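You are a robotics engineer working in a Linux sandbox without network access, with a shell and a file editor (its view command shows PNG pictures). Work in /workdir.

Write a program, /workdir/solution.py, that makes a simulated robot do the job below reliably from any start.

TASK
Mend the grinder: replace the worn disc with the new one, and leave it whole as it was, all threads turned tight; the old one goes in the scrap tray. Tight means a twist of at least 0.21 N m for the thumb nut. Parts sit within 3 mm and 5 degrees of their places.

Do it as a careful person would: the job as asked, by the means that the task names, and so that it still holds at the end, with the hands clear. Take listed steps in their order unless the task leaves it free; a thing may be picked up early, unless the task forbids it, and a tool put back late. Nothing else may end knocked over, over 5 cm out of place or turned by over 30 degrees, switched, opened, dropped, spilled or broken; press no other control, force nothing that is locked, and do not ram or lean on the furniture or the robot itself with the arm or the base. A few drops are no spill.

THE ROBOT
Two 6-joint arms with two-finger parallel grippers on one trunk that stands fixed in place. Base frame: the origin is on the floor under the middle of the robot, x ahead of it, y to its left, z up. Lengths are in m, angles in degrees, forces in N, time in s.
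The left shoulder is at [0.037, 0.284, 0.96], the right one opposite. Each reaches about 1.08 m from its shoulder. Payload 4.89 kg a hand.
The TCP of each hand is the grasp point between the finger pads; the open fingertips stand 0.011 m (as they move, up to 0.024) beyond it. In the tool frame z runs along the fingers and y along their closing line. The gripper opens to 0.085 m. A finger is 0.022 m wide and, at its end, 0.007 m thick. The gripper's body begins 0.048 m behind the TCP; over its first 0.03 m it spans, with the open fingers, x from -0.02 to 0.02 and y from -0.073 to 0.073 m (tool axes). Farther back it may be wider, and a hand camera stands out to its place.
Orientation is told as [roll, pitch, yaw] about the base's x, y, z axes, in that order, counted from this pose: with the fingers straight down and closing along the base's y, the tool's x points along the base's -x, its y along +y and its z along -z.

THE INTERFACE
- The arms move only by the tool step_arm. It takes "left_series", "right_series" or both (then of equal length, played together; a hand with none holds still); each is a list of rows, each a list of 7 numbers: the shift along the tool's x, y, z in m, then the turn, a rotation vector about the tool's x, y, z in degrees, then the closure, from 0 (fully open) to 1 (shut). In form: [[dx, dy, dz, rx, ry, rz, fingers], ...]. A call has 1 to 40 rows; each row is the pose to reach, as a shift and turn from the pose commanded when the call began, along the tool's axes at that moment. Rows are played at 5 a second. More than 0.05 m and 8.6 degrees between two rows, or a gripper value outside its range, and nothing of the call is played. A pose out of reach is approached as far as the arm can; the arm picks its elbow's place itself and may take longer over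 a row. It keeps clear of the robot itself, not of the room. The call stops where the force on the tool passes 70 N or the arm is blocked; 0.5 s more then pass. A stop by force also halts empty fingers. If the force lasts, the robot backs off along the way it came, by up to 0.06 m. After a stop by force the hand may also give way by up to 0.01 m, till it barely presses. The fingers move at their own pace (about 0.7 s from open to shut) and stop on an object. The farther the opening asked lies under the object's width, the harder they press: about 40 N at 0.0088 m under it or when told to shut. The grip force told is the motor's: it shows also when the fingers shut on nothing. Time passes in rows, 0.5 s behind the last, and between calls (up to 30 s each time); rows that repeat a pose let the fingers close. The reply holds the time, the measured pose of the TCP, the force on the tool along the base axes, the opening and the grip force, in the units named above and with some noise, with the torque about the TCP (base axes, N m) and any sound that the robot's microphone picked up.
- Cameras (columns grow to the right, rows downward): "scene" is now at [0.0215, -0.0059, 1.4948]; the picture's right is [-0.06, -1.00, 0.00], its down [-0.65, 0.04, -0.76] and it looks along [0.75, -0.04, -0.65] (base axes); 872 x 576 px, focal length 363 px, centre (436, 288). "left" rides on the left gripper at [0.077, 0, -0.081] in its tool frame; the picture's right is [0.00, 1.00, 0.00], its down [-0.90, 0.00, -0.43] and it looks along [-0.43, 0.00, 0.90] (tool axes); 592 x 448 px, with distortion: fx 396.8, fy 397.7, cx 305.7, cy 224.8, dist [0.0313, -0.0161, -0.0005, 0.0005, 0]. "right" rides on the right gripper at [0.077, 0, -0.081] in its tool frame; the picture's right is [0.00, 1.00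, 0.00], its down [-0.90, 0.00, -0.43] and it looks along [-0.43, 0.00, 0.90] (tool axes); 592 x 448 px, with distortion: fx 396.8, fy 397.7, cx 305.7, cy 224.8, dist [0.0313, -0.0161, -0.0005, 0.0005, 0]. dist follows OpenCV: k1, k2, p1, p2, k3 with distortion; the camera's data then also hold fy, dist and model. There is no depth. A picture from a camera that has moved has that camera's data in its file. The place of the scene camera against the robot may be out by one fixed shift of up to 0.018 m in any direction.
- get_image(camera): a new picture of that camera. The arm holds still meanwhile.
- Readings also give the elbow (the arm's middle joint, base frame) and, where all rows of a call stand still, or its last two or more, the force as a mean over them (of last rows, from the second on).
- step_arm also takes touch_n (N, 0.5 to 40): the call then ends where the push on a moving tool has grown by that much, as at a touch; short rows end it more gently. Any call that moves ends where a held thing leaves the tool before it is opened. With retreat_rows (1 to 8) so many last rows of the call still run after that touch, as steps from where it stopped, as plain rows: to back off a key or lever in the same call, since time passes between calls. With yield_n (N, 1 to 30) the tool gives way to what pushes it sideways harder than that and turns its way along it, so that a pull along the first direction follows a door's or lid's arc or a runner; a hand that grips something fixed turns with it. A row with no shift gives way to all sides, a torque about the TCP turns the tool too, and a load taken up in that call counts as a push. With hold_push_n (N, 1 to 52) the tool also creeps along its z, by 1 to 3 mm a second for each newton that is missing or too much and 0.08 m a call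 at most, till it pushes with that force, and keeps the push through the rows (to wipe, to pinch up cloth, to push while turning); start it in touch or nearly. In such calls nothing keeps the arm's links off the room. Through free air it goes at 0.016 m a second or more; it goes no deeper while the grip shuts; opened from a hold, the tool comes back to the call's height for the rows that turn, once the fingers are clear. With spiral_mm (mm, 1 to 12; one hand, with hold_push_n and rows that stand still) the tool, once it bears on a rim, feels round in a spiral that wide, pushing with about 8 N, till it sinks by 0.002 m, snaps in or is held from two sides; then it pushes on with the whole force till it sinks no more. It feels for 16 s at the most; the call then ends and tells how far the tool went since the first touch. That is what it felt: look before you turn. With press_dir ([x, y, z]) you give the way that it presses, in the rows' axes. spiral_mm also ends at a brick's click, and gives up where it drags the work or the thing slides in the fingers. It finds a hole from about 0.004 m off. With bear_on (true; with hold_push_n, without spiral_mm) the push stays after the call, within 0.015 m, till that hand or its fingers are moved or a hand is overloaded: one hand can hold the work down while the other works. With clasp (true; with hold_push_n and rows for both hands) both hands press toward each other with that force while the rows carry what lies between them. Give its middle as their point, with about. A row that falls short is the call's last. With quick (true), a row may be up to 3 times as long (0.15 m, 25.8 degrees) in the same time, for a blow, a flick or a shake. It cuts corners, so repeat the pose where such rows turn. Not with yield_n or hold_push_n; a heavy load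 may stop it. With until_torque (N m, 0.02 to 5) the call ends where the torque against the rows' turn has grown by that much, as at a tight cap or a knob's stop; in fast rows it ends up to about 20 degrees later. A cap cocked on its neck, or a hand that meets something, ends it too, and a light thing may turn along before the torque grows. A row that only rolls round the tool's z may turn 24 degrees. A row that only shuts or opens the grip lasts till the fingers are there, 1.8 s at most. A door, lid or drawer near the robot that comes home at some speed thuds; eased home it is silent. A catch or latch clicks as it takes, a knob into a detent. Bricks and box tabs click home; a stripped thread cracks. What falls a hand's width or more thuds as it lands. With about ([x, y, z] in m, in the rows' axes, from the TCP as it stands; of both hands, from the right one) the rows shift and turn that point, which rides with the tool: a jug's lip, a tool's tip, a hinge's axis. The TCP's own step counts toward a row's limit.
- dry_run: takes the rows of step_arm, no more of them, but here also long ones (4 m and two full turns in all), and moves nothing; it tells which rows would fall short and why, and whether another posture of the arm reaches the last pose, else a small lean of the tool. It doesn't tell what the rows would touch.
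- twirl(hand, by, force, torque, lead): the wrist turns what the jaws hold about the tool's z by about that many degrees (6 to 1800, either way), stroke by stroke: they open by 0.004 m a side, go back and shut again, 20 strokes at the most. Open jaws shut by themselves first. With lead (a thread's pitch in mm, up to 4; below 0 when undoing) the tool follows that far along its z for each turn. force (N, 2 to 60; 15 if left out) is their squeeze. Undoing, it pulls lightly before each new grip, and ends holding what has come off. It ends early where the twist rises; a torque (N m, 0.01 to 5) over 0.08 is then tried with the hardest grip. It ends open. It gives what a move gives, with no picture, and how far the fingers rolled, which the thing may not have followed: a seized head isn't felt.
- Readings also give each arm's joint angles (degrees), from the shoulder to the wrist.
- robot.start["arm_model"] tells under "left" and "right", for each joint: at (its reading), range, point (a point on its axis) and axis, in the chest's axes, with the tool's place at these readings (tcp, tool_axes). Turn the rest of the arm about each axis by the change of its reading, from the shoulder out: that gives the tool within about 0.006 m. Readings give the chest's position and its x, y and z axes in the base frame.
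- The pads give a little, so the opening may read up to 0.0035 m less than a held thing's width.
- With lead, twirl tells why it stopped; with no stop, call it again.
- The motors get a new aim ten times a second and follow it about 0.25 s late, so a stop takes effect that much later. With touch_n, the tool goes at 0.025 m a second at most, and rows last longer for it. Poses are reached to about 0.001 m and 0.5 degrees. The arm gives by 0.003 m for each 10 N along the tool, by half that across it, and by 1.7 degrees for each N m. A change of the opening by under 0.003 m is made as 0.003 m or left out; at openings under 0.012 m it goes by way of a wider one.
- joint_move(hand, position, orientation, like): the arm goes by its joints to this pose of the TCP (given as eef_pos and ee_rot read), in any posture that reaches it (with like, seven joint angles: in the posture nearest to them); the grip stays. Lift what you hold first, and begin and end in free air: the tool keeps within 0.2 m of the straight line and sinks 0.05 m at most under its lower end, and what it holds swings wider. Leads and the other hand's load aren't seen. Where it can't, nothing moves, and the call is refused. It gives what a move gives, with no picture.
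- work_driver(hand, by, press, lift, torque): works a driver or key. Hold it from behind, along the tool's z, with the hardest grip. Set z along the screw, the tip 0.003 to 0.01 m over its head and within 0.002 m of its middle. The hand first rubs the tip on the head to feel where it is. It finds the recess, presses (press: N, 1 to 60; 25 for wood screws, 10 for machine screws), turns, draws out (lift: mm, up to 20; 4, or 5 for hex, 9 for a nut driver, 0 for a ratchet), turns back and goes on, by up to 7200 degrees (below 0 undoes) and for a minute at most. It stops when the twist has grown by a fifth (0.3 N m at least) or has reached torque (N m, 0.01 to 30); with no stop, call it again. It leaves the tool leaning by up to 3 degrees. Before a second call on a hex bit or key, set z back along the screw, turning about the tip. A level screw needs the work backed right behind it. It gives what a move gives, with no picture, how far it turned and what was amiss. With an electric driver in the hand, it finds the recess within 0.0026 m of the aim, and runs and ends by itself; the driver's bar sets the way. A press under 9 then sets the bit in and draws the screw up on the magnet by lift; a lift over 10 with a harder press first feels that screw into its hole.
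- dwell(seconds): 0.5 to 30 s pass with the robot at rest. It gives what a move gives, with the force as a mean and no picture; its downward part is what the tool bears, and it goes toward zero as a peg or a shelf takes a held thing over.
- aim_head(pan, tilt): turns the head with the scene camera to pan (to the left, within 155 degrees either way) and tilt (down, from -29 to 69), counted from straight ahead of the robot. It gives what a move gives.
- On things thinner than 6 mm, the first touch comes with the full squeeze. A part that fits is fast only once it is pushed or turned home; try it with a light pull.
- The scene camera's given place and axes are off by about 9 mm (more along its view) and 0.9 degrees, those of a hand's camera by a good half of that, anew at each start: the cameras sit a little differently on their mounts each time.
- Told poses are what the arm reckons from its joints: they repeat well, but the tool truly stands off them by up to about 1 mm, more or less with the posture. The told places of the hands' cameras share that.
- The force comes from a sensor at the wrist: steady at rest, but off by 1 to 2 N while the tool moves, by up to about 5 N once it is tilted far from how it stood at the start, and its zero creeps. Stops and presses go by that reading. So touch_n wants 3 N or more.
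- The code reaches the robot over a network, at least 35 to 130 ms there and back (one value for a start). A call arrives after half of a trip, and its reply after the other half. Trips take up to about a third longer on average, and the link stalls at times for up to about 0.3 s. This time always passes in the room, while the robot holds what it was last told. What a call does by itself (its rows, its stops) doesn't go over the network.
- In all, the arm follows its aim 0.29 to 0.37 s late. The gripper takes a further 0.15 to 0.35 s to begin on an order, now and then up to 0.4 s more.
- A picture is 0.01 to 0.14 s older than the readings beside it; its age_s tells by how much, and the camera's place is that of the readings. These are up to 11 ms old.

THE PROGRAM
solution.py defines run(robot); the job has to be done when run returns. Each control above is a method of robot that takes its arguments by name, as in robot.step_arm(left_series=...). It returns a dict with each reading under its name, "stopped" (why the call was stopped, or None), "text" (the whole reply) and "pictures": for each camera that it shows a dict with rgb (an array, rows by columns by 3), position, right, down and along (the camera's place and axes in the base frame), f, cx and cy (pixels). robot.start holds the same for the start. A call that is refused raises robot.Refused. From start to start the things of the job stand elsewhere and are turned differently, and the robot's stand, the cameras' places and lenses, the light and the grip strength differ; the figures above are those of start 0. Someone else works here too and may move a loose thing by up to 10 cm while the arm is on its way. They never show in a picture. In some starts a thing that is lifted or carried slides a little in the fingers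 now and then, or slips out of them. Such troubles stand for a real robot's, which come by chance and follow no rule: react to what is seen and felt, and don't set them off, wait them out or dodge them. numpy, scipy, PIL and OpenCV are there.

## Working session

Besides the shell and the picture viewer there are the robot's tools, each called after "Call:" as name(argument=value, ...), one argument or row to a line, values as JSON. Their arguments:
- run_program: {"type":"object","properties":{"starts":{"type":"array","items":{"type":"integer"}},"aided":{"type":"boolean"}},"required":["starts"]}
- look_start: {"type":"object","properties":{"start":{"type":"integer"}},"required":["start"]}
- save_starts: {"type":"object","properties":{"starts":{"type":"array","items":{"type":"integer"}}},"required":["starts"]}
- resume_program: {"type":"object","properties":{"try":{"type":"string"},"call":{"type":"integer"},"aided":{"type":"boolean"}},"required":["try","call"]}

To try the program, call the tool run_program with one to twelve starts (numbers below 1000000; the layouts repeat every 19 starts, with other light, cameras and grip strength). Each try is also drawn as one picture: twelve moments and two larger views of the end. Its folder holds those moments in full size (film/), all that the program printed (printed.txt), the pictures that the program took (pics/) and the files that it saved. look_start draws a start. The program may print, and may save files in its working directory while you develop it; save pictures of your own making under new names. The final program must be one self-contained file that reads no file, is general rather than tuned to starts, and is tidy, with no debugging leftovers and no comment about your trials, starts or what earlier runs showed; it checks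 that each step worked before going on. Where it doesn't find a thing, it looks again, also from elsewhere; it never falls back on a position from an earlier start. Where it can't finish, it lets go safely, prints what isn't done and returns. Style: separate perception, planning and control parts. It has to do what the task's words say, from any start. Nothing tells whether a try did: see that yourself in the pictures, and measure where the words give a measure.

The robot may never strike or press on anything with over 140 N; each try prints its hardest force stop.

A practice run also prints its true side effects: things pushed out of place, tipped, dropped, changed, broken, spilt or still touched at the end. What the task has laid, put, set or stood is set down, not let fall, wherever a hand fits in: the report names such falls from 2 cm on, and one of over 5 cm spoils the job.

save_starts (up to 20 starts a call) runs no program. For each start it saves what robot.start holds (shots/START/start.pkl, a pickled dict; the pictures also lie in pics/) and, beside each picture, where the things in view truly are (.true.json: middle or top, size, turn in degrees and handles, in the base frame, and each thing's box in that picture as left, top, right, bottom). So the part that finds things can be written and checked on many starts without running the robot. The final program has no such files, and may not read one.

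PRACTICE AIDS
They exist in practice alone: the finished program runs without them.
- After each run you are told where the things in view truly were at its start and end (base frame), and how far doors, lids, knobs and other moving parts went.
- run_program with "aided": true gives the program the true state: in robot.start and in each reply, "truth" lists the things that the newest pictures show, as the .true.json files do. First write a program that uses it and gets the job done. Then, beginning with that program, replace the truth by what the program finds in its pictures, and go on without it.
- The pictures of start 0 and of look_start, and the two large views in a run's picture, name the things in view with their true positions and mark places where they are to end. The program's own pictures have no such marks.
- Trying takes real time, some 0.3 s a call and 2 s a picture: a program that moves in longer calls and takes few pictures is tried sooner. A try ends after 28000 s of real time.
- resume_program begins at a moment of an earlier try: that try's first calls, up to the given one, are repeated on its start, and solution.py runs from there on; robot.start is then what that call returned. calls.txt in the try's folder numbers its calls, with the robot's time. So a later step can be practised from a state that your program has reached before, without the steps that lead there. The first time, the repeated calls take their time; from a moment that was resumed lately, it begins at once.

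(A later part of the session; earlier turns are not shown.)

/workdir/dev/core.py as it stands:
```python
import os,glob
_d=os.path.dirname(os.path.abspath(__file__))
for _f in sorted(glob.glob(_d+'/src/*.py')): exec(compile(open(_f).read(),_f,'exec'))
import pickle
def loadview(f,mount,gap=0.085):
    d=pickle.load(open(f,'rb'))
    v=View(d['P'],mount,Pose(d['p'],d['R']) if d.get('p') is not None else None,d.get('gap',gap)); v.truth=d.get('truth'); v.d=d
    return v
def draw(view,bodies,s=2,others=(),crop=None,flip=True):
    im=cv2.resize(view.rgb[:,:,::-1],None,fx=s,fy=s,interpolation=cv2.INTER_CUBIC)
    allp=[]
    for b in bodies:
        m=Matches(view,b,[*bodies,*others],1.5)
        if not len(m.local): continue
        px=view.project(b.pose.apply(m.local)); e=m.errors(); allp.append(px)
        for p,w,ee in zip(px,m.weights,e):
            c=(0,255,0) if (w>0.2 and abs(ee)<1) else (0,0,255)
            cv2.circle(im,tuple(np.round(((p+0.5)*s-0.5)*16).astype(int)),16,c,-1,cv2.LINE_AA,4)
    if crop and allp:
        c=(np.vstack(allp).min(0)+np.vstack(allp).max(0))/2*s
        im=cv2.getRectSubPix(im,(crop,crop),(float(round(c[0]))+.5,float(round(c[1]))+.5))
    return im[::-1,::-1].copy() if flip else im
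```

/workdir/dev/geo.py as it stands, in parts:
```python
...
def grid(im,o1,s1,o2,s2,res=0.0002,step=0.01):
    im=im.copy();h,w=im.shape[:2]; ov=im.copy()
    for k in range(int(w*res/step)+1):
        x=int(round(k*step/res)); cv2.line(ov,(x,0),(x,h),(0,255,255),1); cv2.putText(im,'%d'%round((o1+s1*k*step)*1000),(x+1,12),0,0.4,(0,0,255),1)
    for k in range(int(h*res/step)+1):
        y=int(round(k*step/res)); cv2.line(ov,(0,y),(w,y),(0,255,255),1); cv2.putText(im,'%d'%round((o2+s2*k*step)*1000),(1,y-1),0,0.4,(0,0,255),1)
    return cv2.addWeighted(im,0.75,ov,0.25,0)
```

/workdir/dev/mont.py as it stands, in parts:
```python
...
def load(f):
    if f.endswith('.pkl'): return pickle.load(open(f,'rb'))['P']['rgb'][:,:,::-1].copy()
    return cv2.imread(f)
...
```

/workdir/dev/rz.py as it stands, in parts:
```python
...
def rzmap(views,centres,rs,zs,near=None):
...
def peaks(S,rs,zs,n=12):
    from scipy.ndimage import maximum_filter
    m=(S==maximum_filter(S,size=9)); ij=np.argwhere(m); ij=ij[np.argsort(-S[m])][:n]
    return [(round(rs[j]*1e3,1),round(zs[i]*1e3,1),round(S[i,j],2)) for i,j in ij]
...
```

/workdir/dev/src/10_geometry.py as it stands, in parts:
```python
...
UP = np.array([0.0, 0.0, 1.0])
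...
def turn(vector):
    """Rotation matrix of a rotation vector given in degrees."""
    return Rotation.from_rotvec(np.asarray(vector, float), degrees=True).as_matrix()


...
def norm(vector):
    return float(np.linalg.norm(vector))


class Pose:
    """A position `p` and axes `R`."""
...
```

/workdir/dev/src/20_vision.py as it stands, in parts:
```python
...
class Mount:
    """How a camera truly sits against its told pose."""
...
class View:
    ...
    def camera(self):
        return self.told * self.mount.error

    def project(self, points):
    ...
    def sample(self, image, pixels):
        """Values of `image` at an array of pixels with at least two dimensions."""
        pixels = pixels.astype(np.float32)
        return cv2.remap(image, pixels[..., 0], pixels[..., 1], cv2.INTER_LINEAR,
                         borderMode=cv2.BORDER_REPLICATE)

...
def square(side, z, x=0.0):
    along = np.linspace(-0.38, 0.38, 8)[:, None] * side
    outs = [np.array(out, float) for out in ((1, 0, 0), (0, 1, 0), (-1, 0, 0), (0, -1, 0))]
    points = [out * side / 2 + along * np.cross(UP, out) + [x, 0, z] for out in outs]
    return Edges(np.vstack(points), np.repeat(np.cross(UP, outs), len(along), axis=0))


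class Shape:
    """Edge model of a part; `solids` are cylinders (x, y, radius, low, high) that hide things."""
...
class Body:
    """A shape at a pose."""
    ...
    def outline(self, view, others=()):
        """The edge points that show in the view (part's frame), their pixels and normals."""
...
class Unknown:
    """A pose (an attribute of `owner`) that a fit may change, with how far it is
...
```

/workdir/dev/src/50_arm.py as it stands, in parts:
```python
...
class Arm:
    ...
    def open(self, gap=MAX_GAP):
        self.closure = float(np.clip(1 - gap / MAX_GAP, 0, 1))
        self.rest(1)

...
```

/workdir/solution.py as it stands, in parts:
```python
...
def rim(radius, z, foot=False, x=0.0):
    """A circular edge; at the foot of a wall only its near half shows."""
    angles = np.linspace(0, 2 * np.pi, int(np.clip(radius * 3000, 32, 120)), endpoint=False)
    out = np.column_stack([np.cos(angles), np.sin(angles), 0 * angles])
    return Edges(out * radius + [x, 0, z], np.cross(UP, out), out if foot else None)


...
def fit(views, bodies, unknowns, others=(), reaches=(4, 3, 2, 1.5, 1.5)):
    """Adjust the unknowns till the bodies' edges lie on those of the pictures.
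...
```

```bash
cd /workdir; cat > /tmp/t.py <<'EOF'
import sys,glob; sys.path.insert(0,'dev')
from rz import *
import geo
np.set_printoptions(precision=2,suppress=True,legacy='1.25')
MM=pickle.load(open('/tmp/MM.pkl','rb'))
def mk(st,s):
    m=Mount(); m.error=Pose(*MM[st,s]); m.known=True; return m
mr,ml=mk(0,'right'),mk(0,'left')
def orth(v,c,w,z1,z0,res=0.00012):
    d=c-v.camera.p; d[2]=0; d/=norm(d); e=np.cross(d,UP)
    xs=np.arange(-w,w,res); zs=np.arange(z1,z0,-res)
    X=c*[1,1,0]+xs[None,:,None]*e+zs[:,None,None]*UP
    im=cv2.remap(v.rgb[:,:,::-1],*[v.project(X)[...,k].astype(np.float32) for k in (0,1)],cv2.INTER_CUBIC)
    return geo.grid(im,-w,1,z1,-1,res,0.005)
c=np.array([0.7998,-0.0005,0.8])
o=[orth(loadview('runs/005_start0/c2.pkl',ml),c,0.03,0.8706,0.7906),orth(loadview('runs/005_start0/c9.pkl',ml),c,0.03,0.8706,0.7906),orth(loadview('runs/003_start0/a4.pkl',mr),np.array([0.898,-0.0005,0.8]),0.03,0.9106,0.8306)]
cv2.imwrite('/tmp/a.png',np.hstack([i[:660,:500] for i in o]))
V=[loadview(f'runs/004_start0/b{i}.pkl',mr) for i in (5,6,7)]+[loadview('runs/004_start0/b3.pkl',ml)]
C=[Pose([0.8003,-0.0006,0.0006])]*4
rs=np.arange(0.002,0.09,0.00025); zs=np.arange(0.785,0.86,0.00025)
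for near in (1,-1): print('stack',near,peaks(rzmap(V,C,rs,zs,near),rs,zs,14))
V=[loadview(f'runs/005_start0/c{i}.pkl',mr) for i in (11,)]+[loadview('runs/005_start0/c9.pkl',ml)]
for near in (0,): print('bare',near,peaks(rzmap(V,C,rs,zs,near),rs,zs,14))
# feeder
VV=[];FF=[]
FE=Shape([rim(0.016,0.061)],[(0,0,0.024,0,0.046)])
for st,G in [(0,[.8,0,0]),(7,[.8,-.1,0]),(10,[.8,0,0])]:
  for s in ('left','right'):
    V=[loadview(f,mk(st,s)) for f in sorted(glob.glob(f'runs/008_start{st}/{s}?.pkl'))]
    f=Body(FE,Pose(np.array(G)+[0.0467,0,0.860],turn([0,-2,0]))); fit(V,[f],[Unknown(f,'pose',[.004]*3+[0]*3)])
    VV+=V; FF+=[f.pose]*len(V)
rs=np.arange(0.005,0.03,0.0002); zs=np.arange(-0.01,0.07,0.0002)
for near in (1,-1): print('feeder',near,peaks(rzmap(VV,FF,rs,zs,near),rs,zs,8))
best=[]
for x in np.arange(0.048,0.056,0.0005):
  for z in np.arange(0.025,0.037,0.0005):
    sc=0
    for v,p in zip(VV[::2],FF[::2]):
        b=Body(Shape([square(0.02,z,x)],FE.solids),p); l,px,n=b.outline(v)
        if len(l): d=np.linalg.norm(v.sample(v.lab,(px+n*.6)[None])-v.sample(v.lab,(px-n*.6)[None]),axis=2); sc+=(d/(d+10)).sum()
    best.append((sc,x,z))
print(sorted(best)[-3:])
EOF
python3 /tmp/t.py
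```

```text
stack 1 [(80.8, 791.0, 0.54), (37.0, 809.7, 0.51), (39.5, 810.5, 0.5), (42.5, 811.7, 0.49), (37.3, 811.2, 0.48), (13.8, 854.5, 0.48), (32.8, 811.5, 0.48), (32.5, 809.5, 0.48), (46.3, 807.7, 0.48), (42.3, 809.5, 0.47), (44.5, 807.0, 0.45), (47.0, 812.7, 0.44), (46.8, 810.7, 0.44), (41.8, 806.0, 0.44)]
stack -1 [(14.5, 853.7, 0.57), (80.0, 808.5, 0.53), (50.0, 809.5, 0.46), (37.3, 809.7, 0.38), (32.8, 809.7, 0.37), (76.0, 792.5, 0.36), (42.3, 811.2, 0.34), (30.0, 810.7, 0.33), (39.3, 811.5, 0.33), (77.3, 811.2, 0.32), (46.8, 810.5, 0.31), (27.5, 811.0, 0.31), (45.0, 810.7, 0.3), (39.8, 804.5, 0.29)]
bare 0 [(79.5, 809.2, 0.46), (2.5, 847.2, 0.41), (76.8, 791.2, 0.32), (75.8, 807.5, 0.31), (5.5, 831.7, 0.31), (4.3, 845.0, 0.31), (78.8, 789.7, 0.3), (5.8, 833.2, 0.3), (21.8, 802.5, 0.29), (3.5, 835.5, 0.28), (3.5, 833.7, 0.28), (3.3, 838.2, 0.27), (31.5, 847.2, 0.27), (2.3, 831.5, 0.24)]
feeder 1 [(15.8, 52.2, 0.68), (23.0, 1.8, 0.53), (16.0, 61.0, 0.48), (23.0, 46.0, 0.4), (5.0, 47.2, 0.29), (5.0, 38.2, 0.27), (8.0, 38.8, 0.26), (25.0, 64.4, 0.21)]
feeder -1 [(15.8, 61.0, 0.56), (22.8, 46.6, 0.3), (16.4, 50.8, 0.22), (23.6, 38.4, 0.19), (5.0, 44.6, 0.19), (5.0, 30.4, 0.19), (6.4, 69.8, 0.19), (5.2, 34.6, 0.19)]
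[(227.11832, 0.051500000000000004, 0.028000000000000004), (230.38692, 0.052500000000000005, 0.027500000000000004), (232.67528, 0.052000000000000005, 0.028000000000000004)]
```

View /tmp/a.png

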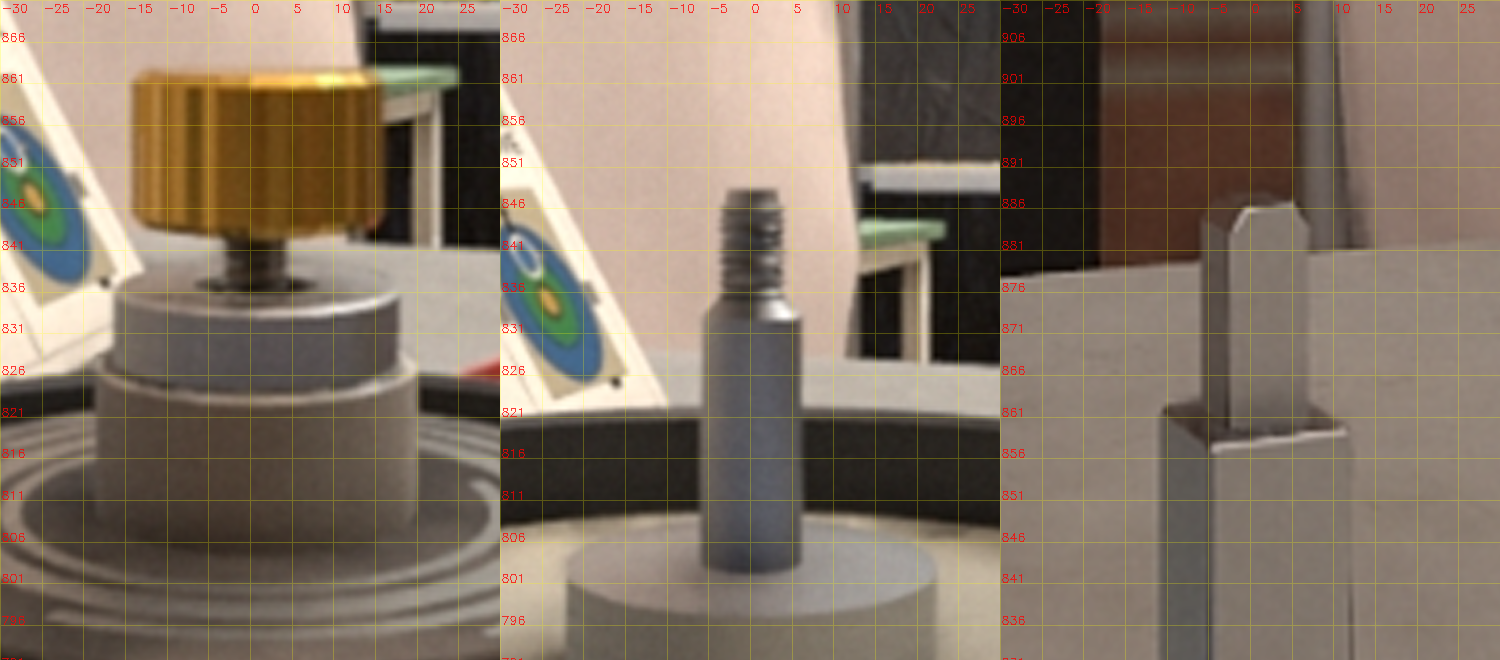

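```bash
cd /workdir; ls; ls dev dev/src runs; cat dev/mk.sh; cat dev/src/00_head.py dev/src/05_const.py dev/src/10_geometry.py
```

```text
__pycache__
dev
pics
runs
shots
solution.py
start0
dev:
core.py
dbg.py
e1.py
e2.py
e3.py
e4.py
e5.py
e6.py
geo.py
lib0.py
mk.sh
mont.py
rz.py
src

dev/src:
00_head.py
05_const.py
10_geometry.py
20_vision.py
40_plan.py
50_arm.py

runs:
002_start0
003_start0
004_start0
005_start0
006_start0
007_start0
007_start10
007_start2
007_start7
007_start9
008_start0
008_start10
008_start2
008_start7
008_start9
#!/bin/bash
cd /workdir; cat dev/src/*.py "$@" > solution.py; python3 -m py_compile solution.py
import cv2
import numpy as np
from scipy.spatial.transform import Rotation


MAX_GAP = 0.085
CAMERA_PLACE = np.array([0.077, 0.0, -0.081])
CAMERA_SIGHT = np.array([-0.432, 0.0, 0.902])
SHOULDER = {"left": np.array([0.06, 0.42, 0.96]), "right": np.array([0.06, -0.42, 0.96])}


# ---------------------------------------------------------------------------
# Geometry
# ---------------------------------------------------------------------------

UP = np.array([0.0, 0.0, 1.0])
FINGERS_DOWN = np.diag([-1.0, 1.0, -1.0])


def turn(vector):
    """Rotation matrix of a rotation vector given in degrees."""
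    return Rotation.from_rotvec(np.asarray(vector, float), degrees=True).as_matrix()


def turn_vector(matrix):
    return Rotation.from_matrix(matrix).as_rotvec(degrees=True)


def attitude(yaw=0.0, lean=0.0):
    """Tool axes with the fingers down, leaning `lean` degrees toward the heading `yaw`."""
    return turn([0, 0, yaw]) @ turn([0, -lean, 0]) @ FINGERS_DOWN


def heading(vector):
    return float(np.degrees(np.arctan2(vector[1], vector[0])))


def wrap(angle):
    return (angle + 180.0) % 360.0 - 180.0


def norm(vector):
    return float(np.linalg.norm(vector))


class Pose:
    """A position `p` and axes `R`."""

    def __init__(self, p=(0.0, 0.0, 0.0), R=None):
        self.p = np.array(p, float)
        self.R = np.eye(3) if R is None else np.array(R, float)

    def __mul__(self, other):
        return Pose(self.p + self.R @ other.p, self.R @ other.R)

    def inverse(self):
        return Pose(-self.R.T @ self.p, self.R.T)

    def apply(self, points):
        return np.asarray(points, float) @ self.R.T + self.p

    def shifted(self, shift):
        return Pose(self.p + shift, self.R)

    def raised(self, height):
        return self.shifted(UP * height)

    def at_height(self, z):
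        return Pose([self.p[0], self.p[1], z], self.R)

    def nudged(self, step):
        """Shifted by step[:3] (m) and turned by step[3:] (degrees), along its own axes."""
        return self * Pose(step[:3], turn(step[3:]))

    @property
    def yaw(self):
        return heading(self.R[:, 0])

    @property
    def tilt(self):
        return float(np.degrees(np.arccos(np.clip(self.R[2, 2], -1, 1))))


def upright(position, yaw=0.0):
    return Pose(position, turn([0, 0, yaw]))
```

```bash
cd /workdir; cat dev/src/20_vision.py
```

```text
# ---------------------------------------------------------------------------
# Perception: cameras and the fitting of edge models
# ---------------------------------------------------------------------------

HAND_CAMERA = Pose([0.077, 0.0, -0.081], turn([-20.0, -20.04, 88.4]))
NEAR, FAR = 1, -1


def finger_tip(gap):
    """How far the fingertips stand beyond the TCP at this opening."""
    return float(np.interp(gap, [0, 0.02, 0.034, 0.047, 0.06, 0.072, 0.085],
                           [0.0242, 0.0243, 0.0234, 0.0218, 0.0193, 0.016, 0.0113]))


def hits_box(starts, end, low, high):
    """Which of the segments from `starts` to `end` pass through the box."""
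    way = end - starts
    way = np.where(np.abs(way) < 1e-9, 1e-9, way)
    a, b = (low - starts) / way, (high - starts) / way
    enter = np.maximum(np.minimum(a, b).max(axis=1), 0)
    return enter < np.minimum(np.maximum(a, b).min(axis=1), 1)


def hits_cylinder(starts, end, x, y, radius, low, high):
    """Which of the segments from `starts` to `end` pass through the upright cylinder."""
    way = end - starts
    rise = np.where(np.abs(way[:, 2]) < 1e-9, 1e-9, way[:, 2])
    a, b = (low - starts[:, 2]) / rise, (high - starts[:, 2]) / rise
    first, last = np.maximum(np.minimum(a, b), 0), np.minimum(np.maximum(a, b), 1)
    offset, flat = starts[:, :2] - [x, y], way[:, :2]
    nearest = -(offset * flat).sum(axis=1) / ((flat ** 2).sum(axis=1) + 1e-12)
    nearest = np.minimum(np.maximum(nearest, first), last)
    return (first < last) & (np.linalg.norm(offset + flat * nearest[:, None], axis=1) < radius)


class Mount:
    """How a camera truly sits against its told pose."""

    def __init__(self):
        self.error = Pose()
        self.known = False


class View:
    """One picture, the camera that took it and, for a hand camera, the hand."""

    DIRECTIONS = 8

    def __init__(self, picture, mount, tool=None, gap=None):
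        self.rgb = np.ascontiguousarray(picture["rgb"])
        self.height, self.width = self.rgb.shape[:2]
        axes = np.column_stack([picture["right"], picture["down"], picture["along"]])
        self.told = Pose(picture["position"], Rotation.from_matrix(axes).as_matrix())
        if tool is not None:
            tool = Pose(tool.p, self.told.R @ HAND_CAMERA.R.T)
            self.told = tool * HAND_CAMERA
        self.focal = np.array([picture["f"], picture.get("fy", picture["f"])], float)
        self.centre = np.array([picture["cx"], picture["cy"]], float)
        self.dist = np.array(picture.get("dist", np.zeros(5)), float)
        self.mount, self.tool, self.gap = mount, tool, gap
        scaled = self.rgb.astype(np.float32) / 255
        self.lab = cv2.GaussianBlur(cv2.cvtColor(scaled, cv2.COLOR_RGB2Lab), (0, 0), 0.7)
        self._contrast = None

    @property
    def camera(self):
        return self.told * self.mount.error

    def project(self, points):
        camera = self.camera
        local = (np.asarray(points) - camera.p) @ camera.R
        depth = np.maximum(local[..., 2], 1e-3)
        x, y = np.clip(local[..., 0] / depth, -2, 2), np.clip(local[..., 1] / depth, -2, 2)
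        k1, k2, p1, p2, k3 = self.dist
        r2 = x * x + y * y
        gain = 1 + r2 * (k1 + r2 * (k2 + r2 * k3))
        u = x * gain + 2 * p1 * x * y + p2 * (r2 + 2 * x * x)
        v = y * gain + 2 * p2 * x * y + p1 * (r2 + 2 * y * y)
        return np.stack([u, v], axis=-1) * self.focal + self.centre

    def inside(self, pixels, margin=3):
        u, v = pixels[..., 0], pixels[..., 1]
        return (u > margin) & (v > margin) & (u < self.width - 1 - margin) & (v < self.height - 1 - margin)

    def behind_fingers(self, points):
        hidden = np.zeros(len(points), bool)
        if self.tool is None:
            return hidden
        back = self.tool.inverse()
        points, eye = back.apply(points), back.apply(self.camera.p)
        slack = 0.001 if self.mount.known else 0.006
        inner, tip = self.gap / 2, finger_tip(self.gap)
        boxes = [((-0.011, inner + 0.001, -0.1), (0.011, inner + 0.008, tip)),
                 ((-0.008, inner + 0.001, -0.1), (0.008, inner + 0.017, tip - 0.004)),
                 ((-0.018, max(inner - 0.01, 0), -0.1), (0.018, 0.075, tip - 0.04))]
        for low, high in boxes:
            for mirror in ([1, 1, 1], [1, -1, 1]):
                hidden |= hits_box(points * mirror, eye * mirror,
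                                   np.array(low) - slack, np.array(high) + slack)
        return hidden

    def sample(self, image, pixels):
        """Values of `image` at an array of pixels with at least two dimensions."""
        pixels = pixels.astype(np.float32)
        return cv2.remap(image, pixels[..., 0], pixels[..., 1], cv2.INTER_LINEAR,
                         borderMode=cv2.BORDER_REPLICATE)

    @property
    def contrast(self):
        """For each edge direction, a map from 0 to 1 of how plain an edge is."""
        if self._contrast is None:
            smooth = cv2.GaussianBlur(self.lab, (0, 0), 0.8)
            du = cv2.Sobel(smooth, cv2.CV_32F, 1, 0, scale=1 / 8)
            dv = cv2.Sobel(smooth, cv2.CV_32F, 0, 1, scale=1 / 8)
            whole = np.sqrt((du * du + dv * dv).sum(axis=2))
            maps = []
            for angle in np.arange(self.DIRECTIONS) * np.pi / self.DIRECTIONS:
                slope = du * np.float32(np.cos(angle)) + dv * np.float32(np.sin(angle))
                across = np.linalg.norm(slope, axis=2)
                maps.append((across / (whole + 1e-3)) ** 4 * across / (across + 1.5))
            self._contrast = np.array(maps)
        return self._contrast


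class Edges:
    """Points along edges of a part with their tangents; where `facing` is given,
    a point shows only from that side."""

    def __init__(self, points, tangents, facing=None):
        self.points, self.tangents = points, tangents
        self.facing = np.zeros_like(points) if facing is None else facing


def rim(radius, z, half=0, x=0.0):
    """A circular edge: all of it, or its NEAR or FAR half."""
    angles = np.linspace(0, 2 * np.pi, int(np.clip(radius * 3000, 32, 120)), endpoint=False)
    out = np.column_stack([np.cos(angles), np.sin(angles), 0 * angles])
    return Edges(out * radius + [x, 0, z], np.cross(UP, out), out * half)


def square(side, z, x=0.0):
    along = np.linspace(-0.38, 0.38, 8)[:, None] * side
    outs = [np.array(out, float) for out in ((1, 0, 0), (0, 1, 0), (-1, 0, 0), (0, -1, 0))]
    points = [out * side / 2 + along * np.cross(UP, out) + [x, 0, z] for out in outs]
    return Edges(np.vstack(points), np.repeat(np.cross(UP, outs), len(along), axis=0))


class Shape:
    """Edge model of a part; `solids` are cylinders (x, y, radius, low, high) that hide things."""

    def __init__(self, edges, solids=()):
        self.points = np.vstack([edge.points for edge in edges])
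        self.tangents = np.vstack([edge.tangents for edge in edges])
        self.facing = np.vstack([edge.facing for edge in edges])
        self.solids = solids


class Body:
    """A shape at a pose."""

    def __init__(self, shape, pose):
        self.shape, self.pose = shape, pose
        self.support = 0.0

    def hides(self, points, eye):
        back = self.pose.inverse()
        points, eye = back.apply(points), back.apply(eye)
        hidden = np.zeros(len(points), bool)
        for solid in self.shape.solids:
            hidden |= hits_cylinder(points, eye, *solid)
        return hidden

    def outline(self, view, others=()):
        """The edge points that show in the view (part's frame), their pixels and normals."""
        shape, eye = self.shape, view.camera.p
        points = self.pose.apply(shape.points)
        pixels = view.project(points)
        sight = eye - points
        sight /= np.linalg.norm(sight, axis=1, keepdims=True)
        facing = shape.facing @ self.pose.R.T
        shows = view.inside(pixels) & ~view.behind_fingers(points)
        shows &= ~facing.any(axis=1) | ((facing * sight).sum(axis=1) > 0.05)
        for body in {self, *others}:
            shows &= ~body.hides(points + sight * 0.002, eye)
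        along = view.project(points + shape.tangents @ self.pose.R.T * 1e-4) - pixels
        along /= np.linalg.norm(along, axis=1, keepdims=True) + 1e-12
        return shape.points[shows], pixels[shows], along[shows, ::-1] * [1, -1]


def search(view, body, span, step, others=(), rises=(0.0,), allowed=None):
    """Slide the body over a level grid to where its edges are plainest; returns the score."""
    local, _, normals = body.outline(view, others)
    if len(local) < 12:
        return 0.0
    keep = np.linspace(0, len(local) - 1, min(len(local), 140)).astype(int)
    points, normals = body.pose.apply(local[keep]), normals[keep]
    angles = np.arctan2(normals[:, 1], normals[:, 0])
    layers = np.round(angles / np.pi * View.DIRECTIONS).astype(int) % View.DIRECTIONS
    ticks = np.arange(-span, span + step / 2, step)
    shifts = np.stack(np.meshgrid(ticks, ticks, rises), axis=-1).reshape(-1, 3)
    if allowed is not None:
        shifts = shifts[allowed(body.pose.p + shifts)]
    if not len(shifts):
        return 0.0
    scores = []
    for some in np.array_split(shifts, len(shifts) // 2000 + 1):
        pixels = view.project(points + some[:, None])
        u = np.clip(np.round(pixels[..., 0]).astype(int), 0, view.width - 1)
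        v = np.clip(np.round(pixels[..., 1]).astype(int), 0, view.height - 1)
        scores.append((view.contrast[layers, v, u] * view.inside(pixels)).mean(axis=1))
    scores = np.concatenate(scores)
    body.pose = body.pose.shifted(shifts[scores.argmax()])
    return float(scores.max())


class Matches:
    """The picture's edges that lie within `reach` pixels of a body's outline."""

    def __init__(self, view, body, others, reach):
        self.view, self.body = view, body
        self.local, pixels, self.normals = body.outline(view, others)
        if not len(pixels):
            self.targets, self.weights = pixels, np.zeros(0)
            return
        ticks = np.arange(-reach - 1, reach + 1.01, 0.5)
        line = pixels[:, None] + self.normals[:, None] * ticks[:, None]
        aside = self.normals[:, None, ::-1] * [1, -1]
        profile = sum(view.sample(view.lab, line + aside * k) for k in (-1, 0, 1)) / 3
        slope = np.linalg.norm(profile[:, 2:] - profile[:, :-2], axis=2)
        left, middle, right = slope[:, :-2], slope[:, 1:-1], slope[:, 2:]
        ticks = ticks[2:-2]
        plain = middle / (middle + 4) * ((middle >= left) & (middle >= right) & (middle > 0.8))
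        best = (plain * np.exp(-0.5 * (ticks / reach) ** 2)).argmax(axis=1)
        left, middle, right, plain = (a[np.arange(len(best)), best] for a in (left, middle, right, plain))
        fine = np.clip(0.25 * (right - left) / (2 * middle - left - right + 1e-6), -0.25, 0.25)
        self.targets = pixels + self.normals * (ticks[best] + fine)[:, None]
        self.weights = plain

    def errors(self):
        pixels = self.view.project(self.body.pose.apply(self.local))
        return ((pixels - self.targets) * self.normals).sum(axis=1)


class Unknown:
    """A pose (an attribute of `owner`) that a fit may change, with how far it is
    expected to be off along (m) and about (degrees) its own axes; 0 holds an axis."""

    def __init__(self, owner, attribute, spreads):
        self.owner, self.attribute = owner, attribute
        self.start = getattr(owner, attribute)
        self.spreads = np.array(spreads, float)
        self.free = np.flatnonzero(self.spreads)

    def set(self, values):
        step = np.zeros(6)
        step[self.free] = values * self.spreads[self.free]
        setattr(self.owner, self.attribute, self.start.nudged(step))


def fit(views, bodies, unknowns, others=(), reaches=(4, 3, 2, 1.5, 1.5)):
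    """Adjust the unknowns till the bodies' edges lie on those of the pictures.
    Leaves in each body the share of its outline that found an edge."""
    splits = np.cumsum([len(unknown.free) for unknown in unknowns])
    values = np.zeros(splits[-1])

    def errors(trial):
        for unknown, part in zip(unknowns, np.split(trial, splits[:-1])):
            unknown.set(part)
        return np.concatenate([match.errors() for match in matches])

    for reach in reaches:
        matches = [Matches(view, body, [*bodies, *others], reach) for view in views for body in bodies]
        plain = np.concatenate([match.weights for match in matches])
        base = errors(values)
        slopes = np.column_stack([(errors(values + step) - base) / 1e-3
                                  for step in np.eye(len(values)) * 1e-3])
        change = np.zeros(len(values))
        for _ in range(6):
            weights = plain / (1 + ((base + slopes @ change) / (0.35 * reach)) ** 2) ** 2
            weighted = slopes.T * weights
            change = -np.linalg.solve(weighted @ slopes + np.eye(len(values)), weighted @ base + values)
        values = values + change
        errors(values)
    for body in bodies:
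        found = np.concatenate([(match.weights > 0.2) & (np.abs(match.errors()) < 1.0)
                                for match in matches if match.body is body])
        body.support = found.sum() / max(len(found), 24)
    return matches
```

```bash
cd /workdir; cat dev/src/40_plan.py dev/src/50_arm.py dev/dbg.py dev/e6.py dev/core.py dev/mont.py
```

```text
# ---------------------------------------------------------------------------
# Planning
# ---------------------------------------------------------------------------

def reach_left(side, tool):
    """How far the arm is from being stretched out with its tool at this pose (m)."""
    wrist = tool.p - 0.242 * tool.R[:, 2] - SHOULDER[side]
    outward = 1 if side == "left" else -1
    swing = heading(wrist) + outward * np.degrees(np.arcsin(min(1, 0.133 / norm(wrist[:2]))))
    forward, across = turn([0, 0, swing])[:, 0], turn([0, 0, swing])[:, 1]
    link = np.cross(tool.R[:, 2], across)
    end = wrist - 0.1 * link / norm(link)
    return 0.817 - float(np.hypot(end @ forward, end[2]))


def bearing(side, point):
    """Heading from the shoulder to a point."""
    return heading(point - SHOULDER[side])


def viewpoint(point, distance, yaw, lean):
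    """The tool pose whose camera looks at `point` from this far."""
    axes = attitude(yaw, lean)
    return Pose(point - axes @ (CAMERA_PLACE + CAMERA_SIGHT * distance), axes)


# ---------------------------------------------------------------------------
# Control: one arm
# ---------------------------------------------------------------------------

class Arm:
    """Moves one hand through absolute poses and keeps its readings."""

    def __init__(self, robot, side):
        self.robot, self.side = robot, side
        self.mount = Mount()
        self.read(robot.start)
        self.aim = self.pose
        self.doubt = np.full(6, 0.5)
        self.closure = 1.0 if self.squeeze > 5 else float(np.clip(1 - self.gap / MAX_GAP, 0, 1))

    def read(self, reply):
        axes = Rotation.from_euler("xyz", reply[self.side + "_ee_rot"], degrees=True).as_matrix()
        self.pose = Pose(reply[self.side + "_eef_pos"], axes @ FINGERS_DOWN)
        self.force = np.array(reply[self.side + "_ft_force"], float)
        self.torque = np.array(reply[self.side + "_ft_torque"], float)
        self.gap = reply[self.side + "_finger_gap"]
        self.squeeze = reply[self.side + "_finger_force"]
        self.wrist = reply[self.side + "_joint angles"][-1]
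        self.stopped = reply["stopped"]
        self.reply = reply

    def play(self, steps, **options):
        """One call; `steps` are shifts and turns from the present aim. True if it ran to its end."""
        rows = [[*map(float, step), self.closure] for step in steps]
        self.read(self.robot.step_arm(**{self.side + "_series": rows}, **options))
        short = "out of reach" in self.reply["text"]
        if not self.stopped and not short:
            self.aim = self.aim.nudged(steps[-1])
            return True
        self.aim = self.reached(steps)
        if short or norm(self.aim.p - self.pose.p) > 0.004:
            self.aim, self.doubt = self.pose, np.full(6, 4.0)
        else:
            self.doubt += [0.1, 0.1, 2.0, 0.1, 0.1, 0.1]
        return False

    def reached(self, steps):
        """The pose on the path of `steps` that is nearest to where the tool stands."""
        path = np.vstack([np.zeros(6), steps])
        where = np.linspace(0, len(steps), 20 * len(steps) + 1)
        fine = np.column_stack([np.interp(where, np.arange(len(path)), axis) for axis in path.T])
        here = self.aim.inverse() * self.pose
        angles = (Rotation.from_rotvec(fine[:, 3:], degrees=True).inv() * Rotation.from_matrix(here.R)).magnitude()
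        return self.aim.nudged(fine[(((fine[:, :3] - here.p) ** 2).sum(axis=1) + (0.1 * angles) ** 2).argmin()])

    def move(self, *goals, pace=0.035, rest=0, **options):
        """Go straight through the goals, `pace` m a row. True if the last one was reached."""
        path, last = [], self.aim
        for goal in goals:
            shift, twist = goal.p - last.p, turn_vector(goal.R @ last.R.T)
            count = int(max(1, np.ceil(norm(shift) / pace), np.ceil(norm(twist) / 8)))
            path += [Pose(last.p + shift * k / count, turn(twist * k / count) @ last.R)
                     for k in range(1, count + 1)]
            last = goal
        path += [last] * rest
        for first in range(0, len(path), 40):
            back = self.aim.inverse()
            local = [back * pose for pose in path[first:first + 40]]
            if not self.play([np.r_[pose.p, turn_vector(pose.R)] for pose in local], **options):
                return False
        return True

    def travel(self, *goals, rest=2):
        """A move through free air, which also trues up the reckoning of the commanded pose."""
        far = norm(goals[-1].p - self.aim.p) > 0.03
        if not self.move(*goals, rest=rest):
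            return False
        if far and rest:
            gain = self.doubt / (self.doubt + 1)
            off = np.r_[self.pose.p - self.aim.p, turn_vector(self.pose.R @ self.aim.R.T)] * gain
            self.aim = Pose(self.aim.p + off[:3], turn(off[3:]) @ self.aim.R)
            self.doubt *= 1 - gain
        return True

    def rest(self, rows=3):
        self.play([np.zeros(6)] * rows)

    def open(self, gap=MAX_GAP):
        self.closure = float(np.clip(1 - gap / MAX_GAP, 0, 1))
        self.rest(1)

    def shut(self):
        self.closure = 1.0
        self.rest(2)

    def look(self):
        reply = self.robot.get_image(camera=self.side)
        self.seen = reply
        return View(reply["pictures"][self.side], self.mount, self.pose, self.gap)


import pickle
np.set_printoptions(precision=2,suppress=True,linewidth=200)
_n=[0]
def save(view,name,reply=None):
    P=dict(rgb=view.rgb,position=view.told.p,right=view.told.R[:,0],down=view.told.R[:,1],along=view.told.R[:,2],f=view.focal[0],fy=view.focal[1],cx=view.centre[0],cy=view.centre[1],dist=view.dist)
    pickle.dump(dict(P=P,p=None if view.tool is None else view.tool.p,R=None if view.tool is None else view.tool.R,gap=view.gap,mount=(view.mount.error.p,view.mount.error.R,view.mount.known),truth=reply.get('truth') if reply else None),open(name+'.pkl','wb'))
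def truth(reply,name):
    for t in reply.get('truth',[]):
        if t['name']==name: return t
def tstr(reply,*names):
    return ' '.join('%s %s y%s t%s'%(n,t['centre'],t['yaw'],t.get('tilt')) for n in names for t in [truth(reply,n)] if t)
def sh(A,tag,*names):
    print(tag,'t',A.reply['time'],'p',np.round(A.pose.p*1e3,1),'err',np.round((A.pose.p-A.aim.p)*1e3,1),np.round(turn_vector(A.pose.R@A.aim.R.T),1),'gap',A.gap,A.squeeze,'F',A.force,'T',A.torque,tstr(A.reply,*names),(A.stopped or '')[:90],[l for l in A.reply['text'].split('\n') if not l.startswith(('left','right','time','chest','head','stopped in'))] or '')
def run(robot):
    arms={s:Arm(robot,s) for s in ('left','right')}
    G=np.array(truth(robot.start,'thumb nut')['centre'])
    home={s:Pose([0.42,y,1.05],attitude()) for s,y in (('left',0.55),('right',-0.55))}
    for s,A in arms.items(): A.travel(home[s]); sh(A,'home')
    robot.aim_head(pan=0,tilt=45)
    r=robot.get_image(camera='scene'); save(View(r['pictures']['scene'],Mount()),'scene',r)
    for s,A in arms.items():
        k=0
        for yaw,lean,d in [(0,0,0.27),(-45,10,0.26),(-70,30,0.24),(0,38,0.24),(70,30,0.24),(45,10,0.26),(0,15,0.22)]:
            for extra in (0,5,10,15,20,25):
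                vp=viewpoint(G+[0.025,0,0.015],d,yaw,lean+extra)
                if reach_left(s,vp)>0.008: break
            else: continue
            vp=vp.at_height(max(vp.p[2],0.965))
            A.travel(vp,rest=3); sh(A,'%s %s %s reach %.3f J4 %s'%(s,yaw,lean+extra,reach_left(s,vp),A.reply[s+'_joint angles'][3]))
            v=A.look(); save(v,'%s%d'%(s,k),A.seen); k+=1
        A.travel(home[s])
import os,glob
_d=os.path.dirname(os.path.abspath(__file__))
for _f in sorted(glob.glob(_d+'/src/*.py')): exec(compile(open(_f).read(),_f,'exec'))
import pickle
def loadview(f,mount,gap=0.085):
    d=pickle.load(open(f,'rb'))
    v=View(d['P'],mount,Pose(d['p'],d['R']) if d.get('p') is not None else None,d.get('gap',gap)); v.truth=d.get('truth'); v.d=d
    return v
def draw(view,bodies,s=2,others=(),crop=None,flip=True):
    im=cv2.resize(view.rgb[:,:,::-1],None,fx=s,fy=s,interpolation=cv2.INTER_CUBIC)
    allp=[]
    for b in bodies:
        m=Matches(view,b,[*bodies,*others],1.5)
        if not len(m.local): continue
        px=view.project(b.pose.apply(m.local)); e=m.errors(); allp.append(px)
        for p,w,ee in zip(px,m.weights,e):
            c=(0,255,0) if (w>0.2 and abs(ee)<1) else (0,0,255)
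            cv2.circle(im,tuple(np.round(((p+0.5)*s-0.5)*16).astype(int)),16,c,-1,cv2.LINE_AA,4)
    if crop and allp:
        c=(np.vstack(allp).min(0)+np.vstack(allp).max(0))/2*s
        im=cv2.getRectSubPix(im,(crop,crop),(float(round(c[0]))+.5,float(round(c[1]))+.5))
    return im[::-1,::-1].copy() if flip else im
import sys,cv2,numpy as np,pickle
def load(f):
    if f.endswith('.pkl'): return pickle.load(open(f,'rb'))['P']['rgb'][:,:,::-1].copy()
    return cv2.imread(f)
def mont(ims,cols,s=1.0):
    h,w=ims[0].shape[:2]
    ims=[cv2.resize(i,(int(w*s),int(h*s)),interpolation=cv2.INTER_CUBIC if s>1 else cv2.INTER_AREA) for i in ims]
    while len(ims)%cols: ims.append(np.zeros_like(ims[0]))
    return np.vstack([np.hstack(ims[k:k+cols]) for k in range(0,len(ims),cols)])
if __name__=='__main__':
    out,cols,s=sys.argv[1],int(sys.argv[2]),float(sys.argv[3])
    cv2.imwrite(out,mont([load(f)[::-1,::-1].copy() if ('scene' not in f and 'film' not in f) else load(f) for f in sys.argv[4:]],cols,s))
```

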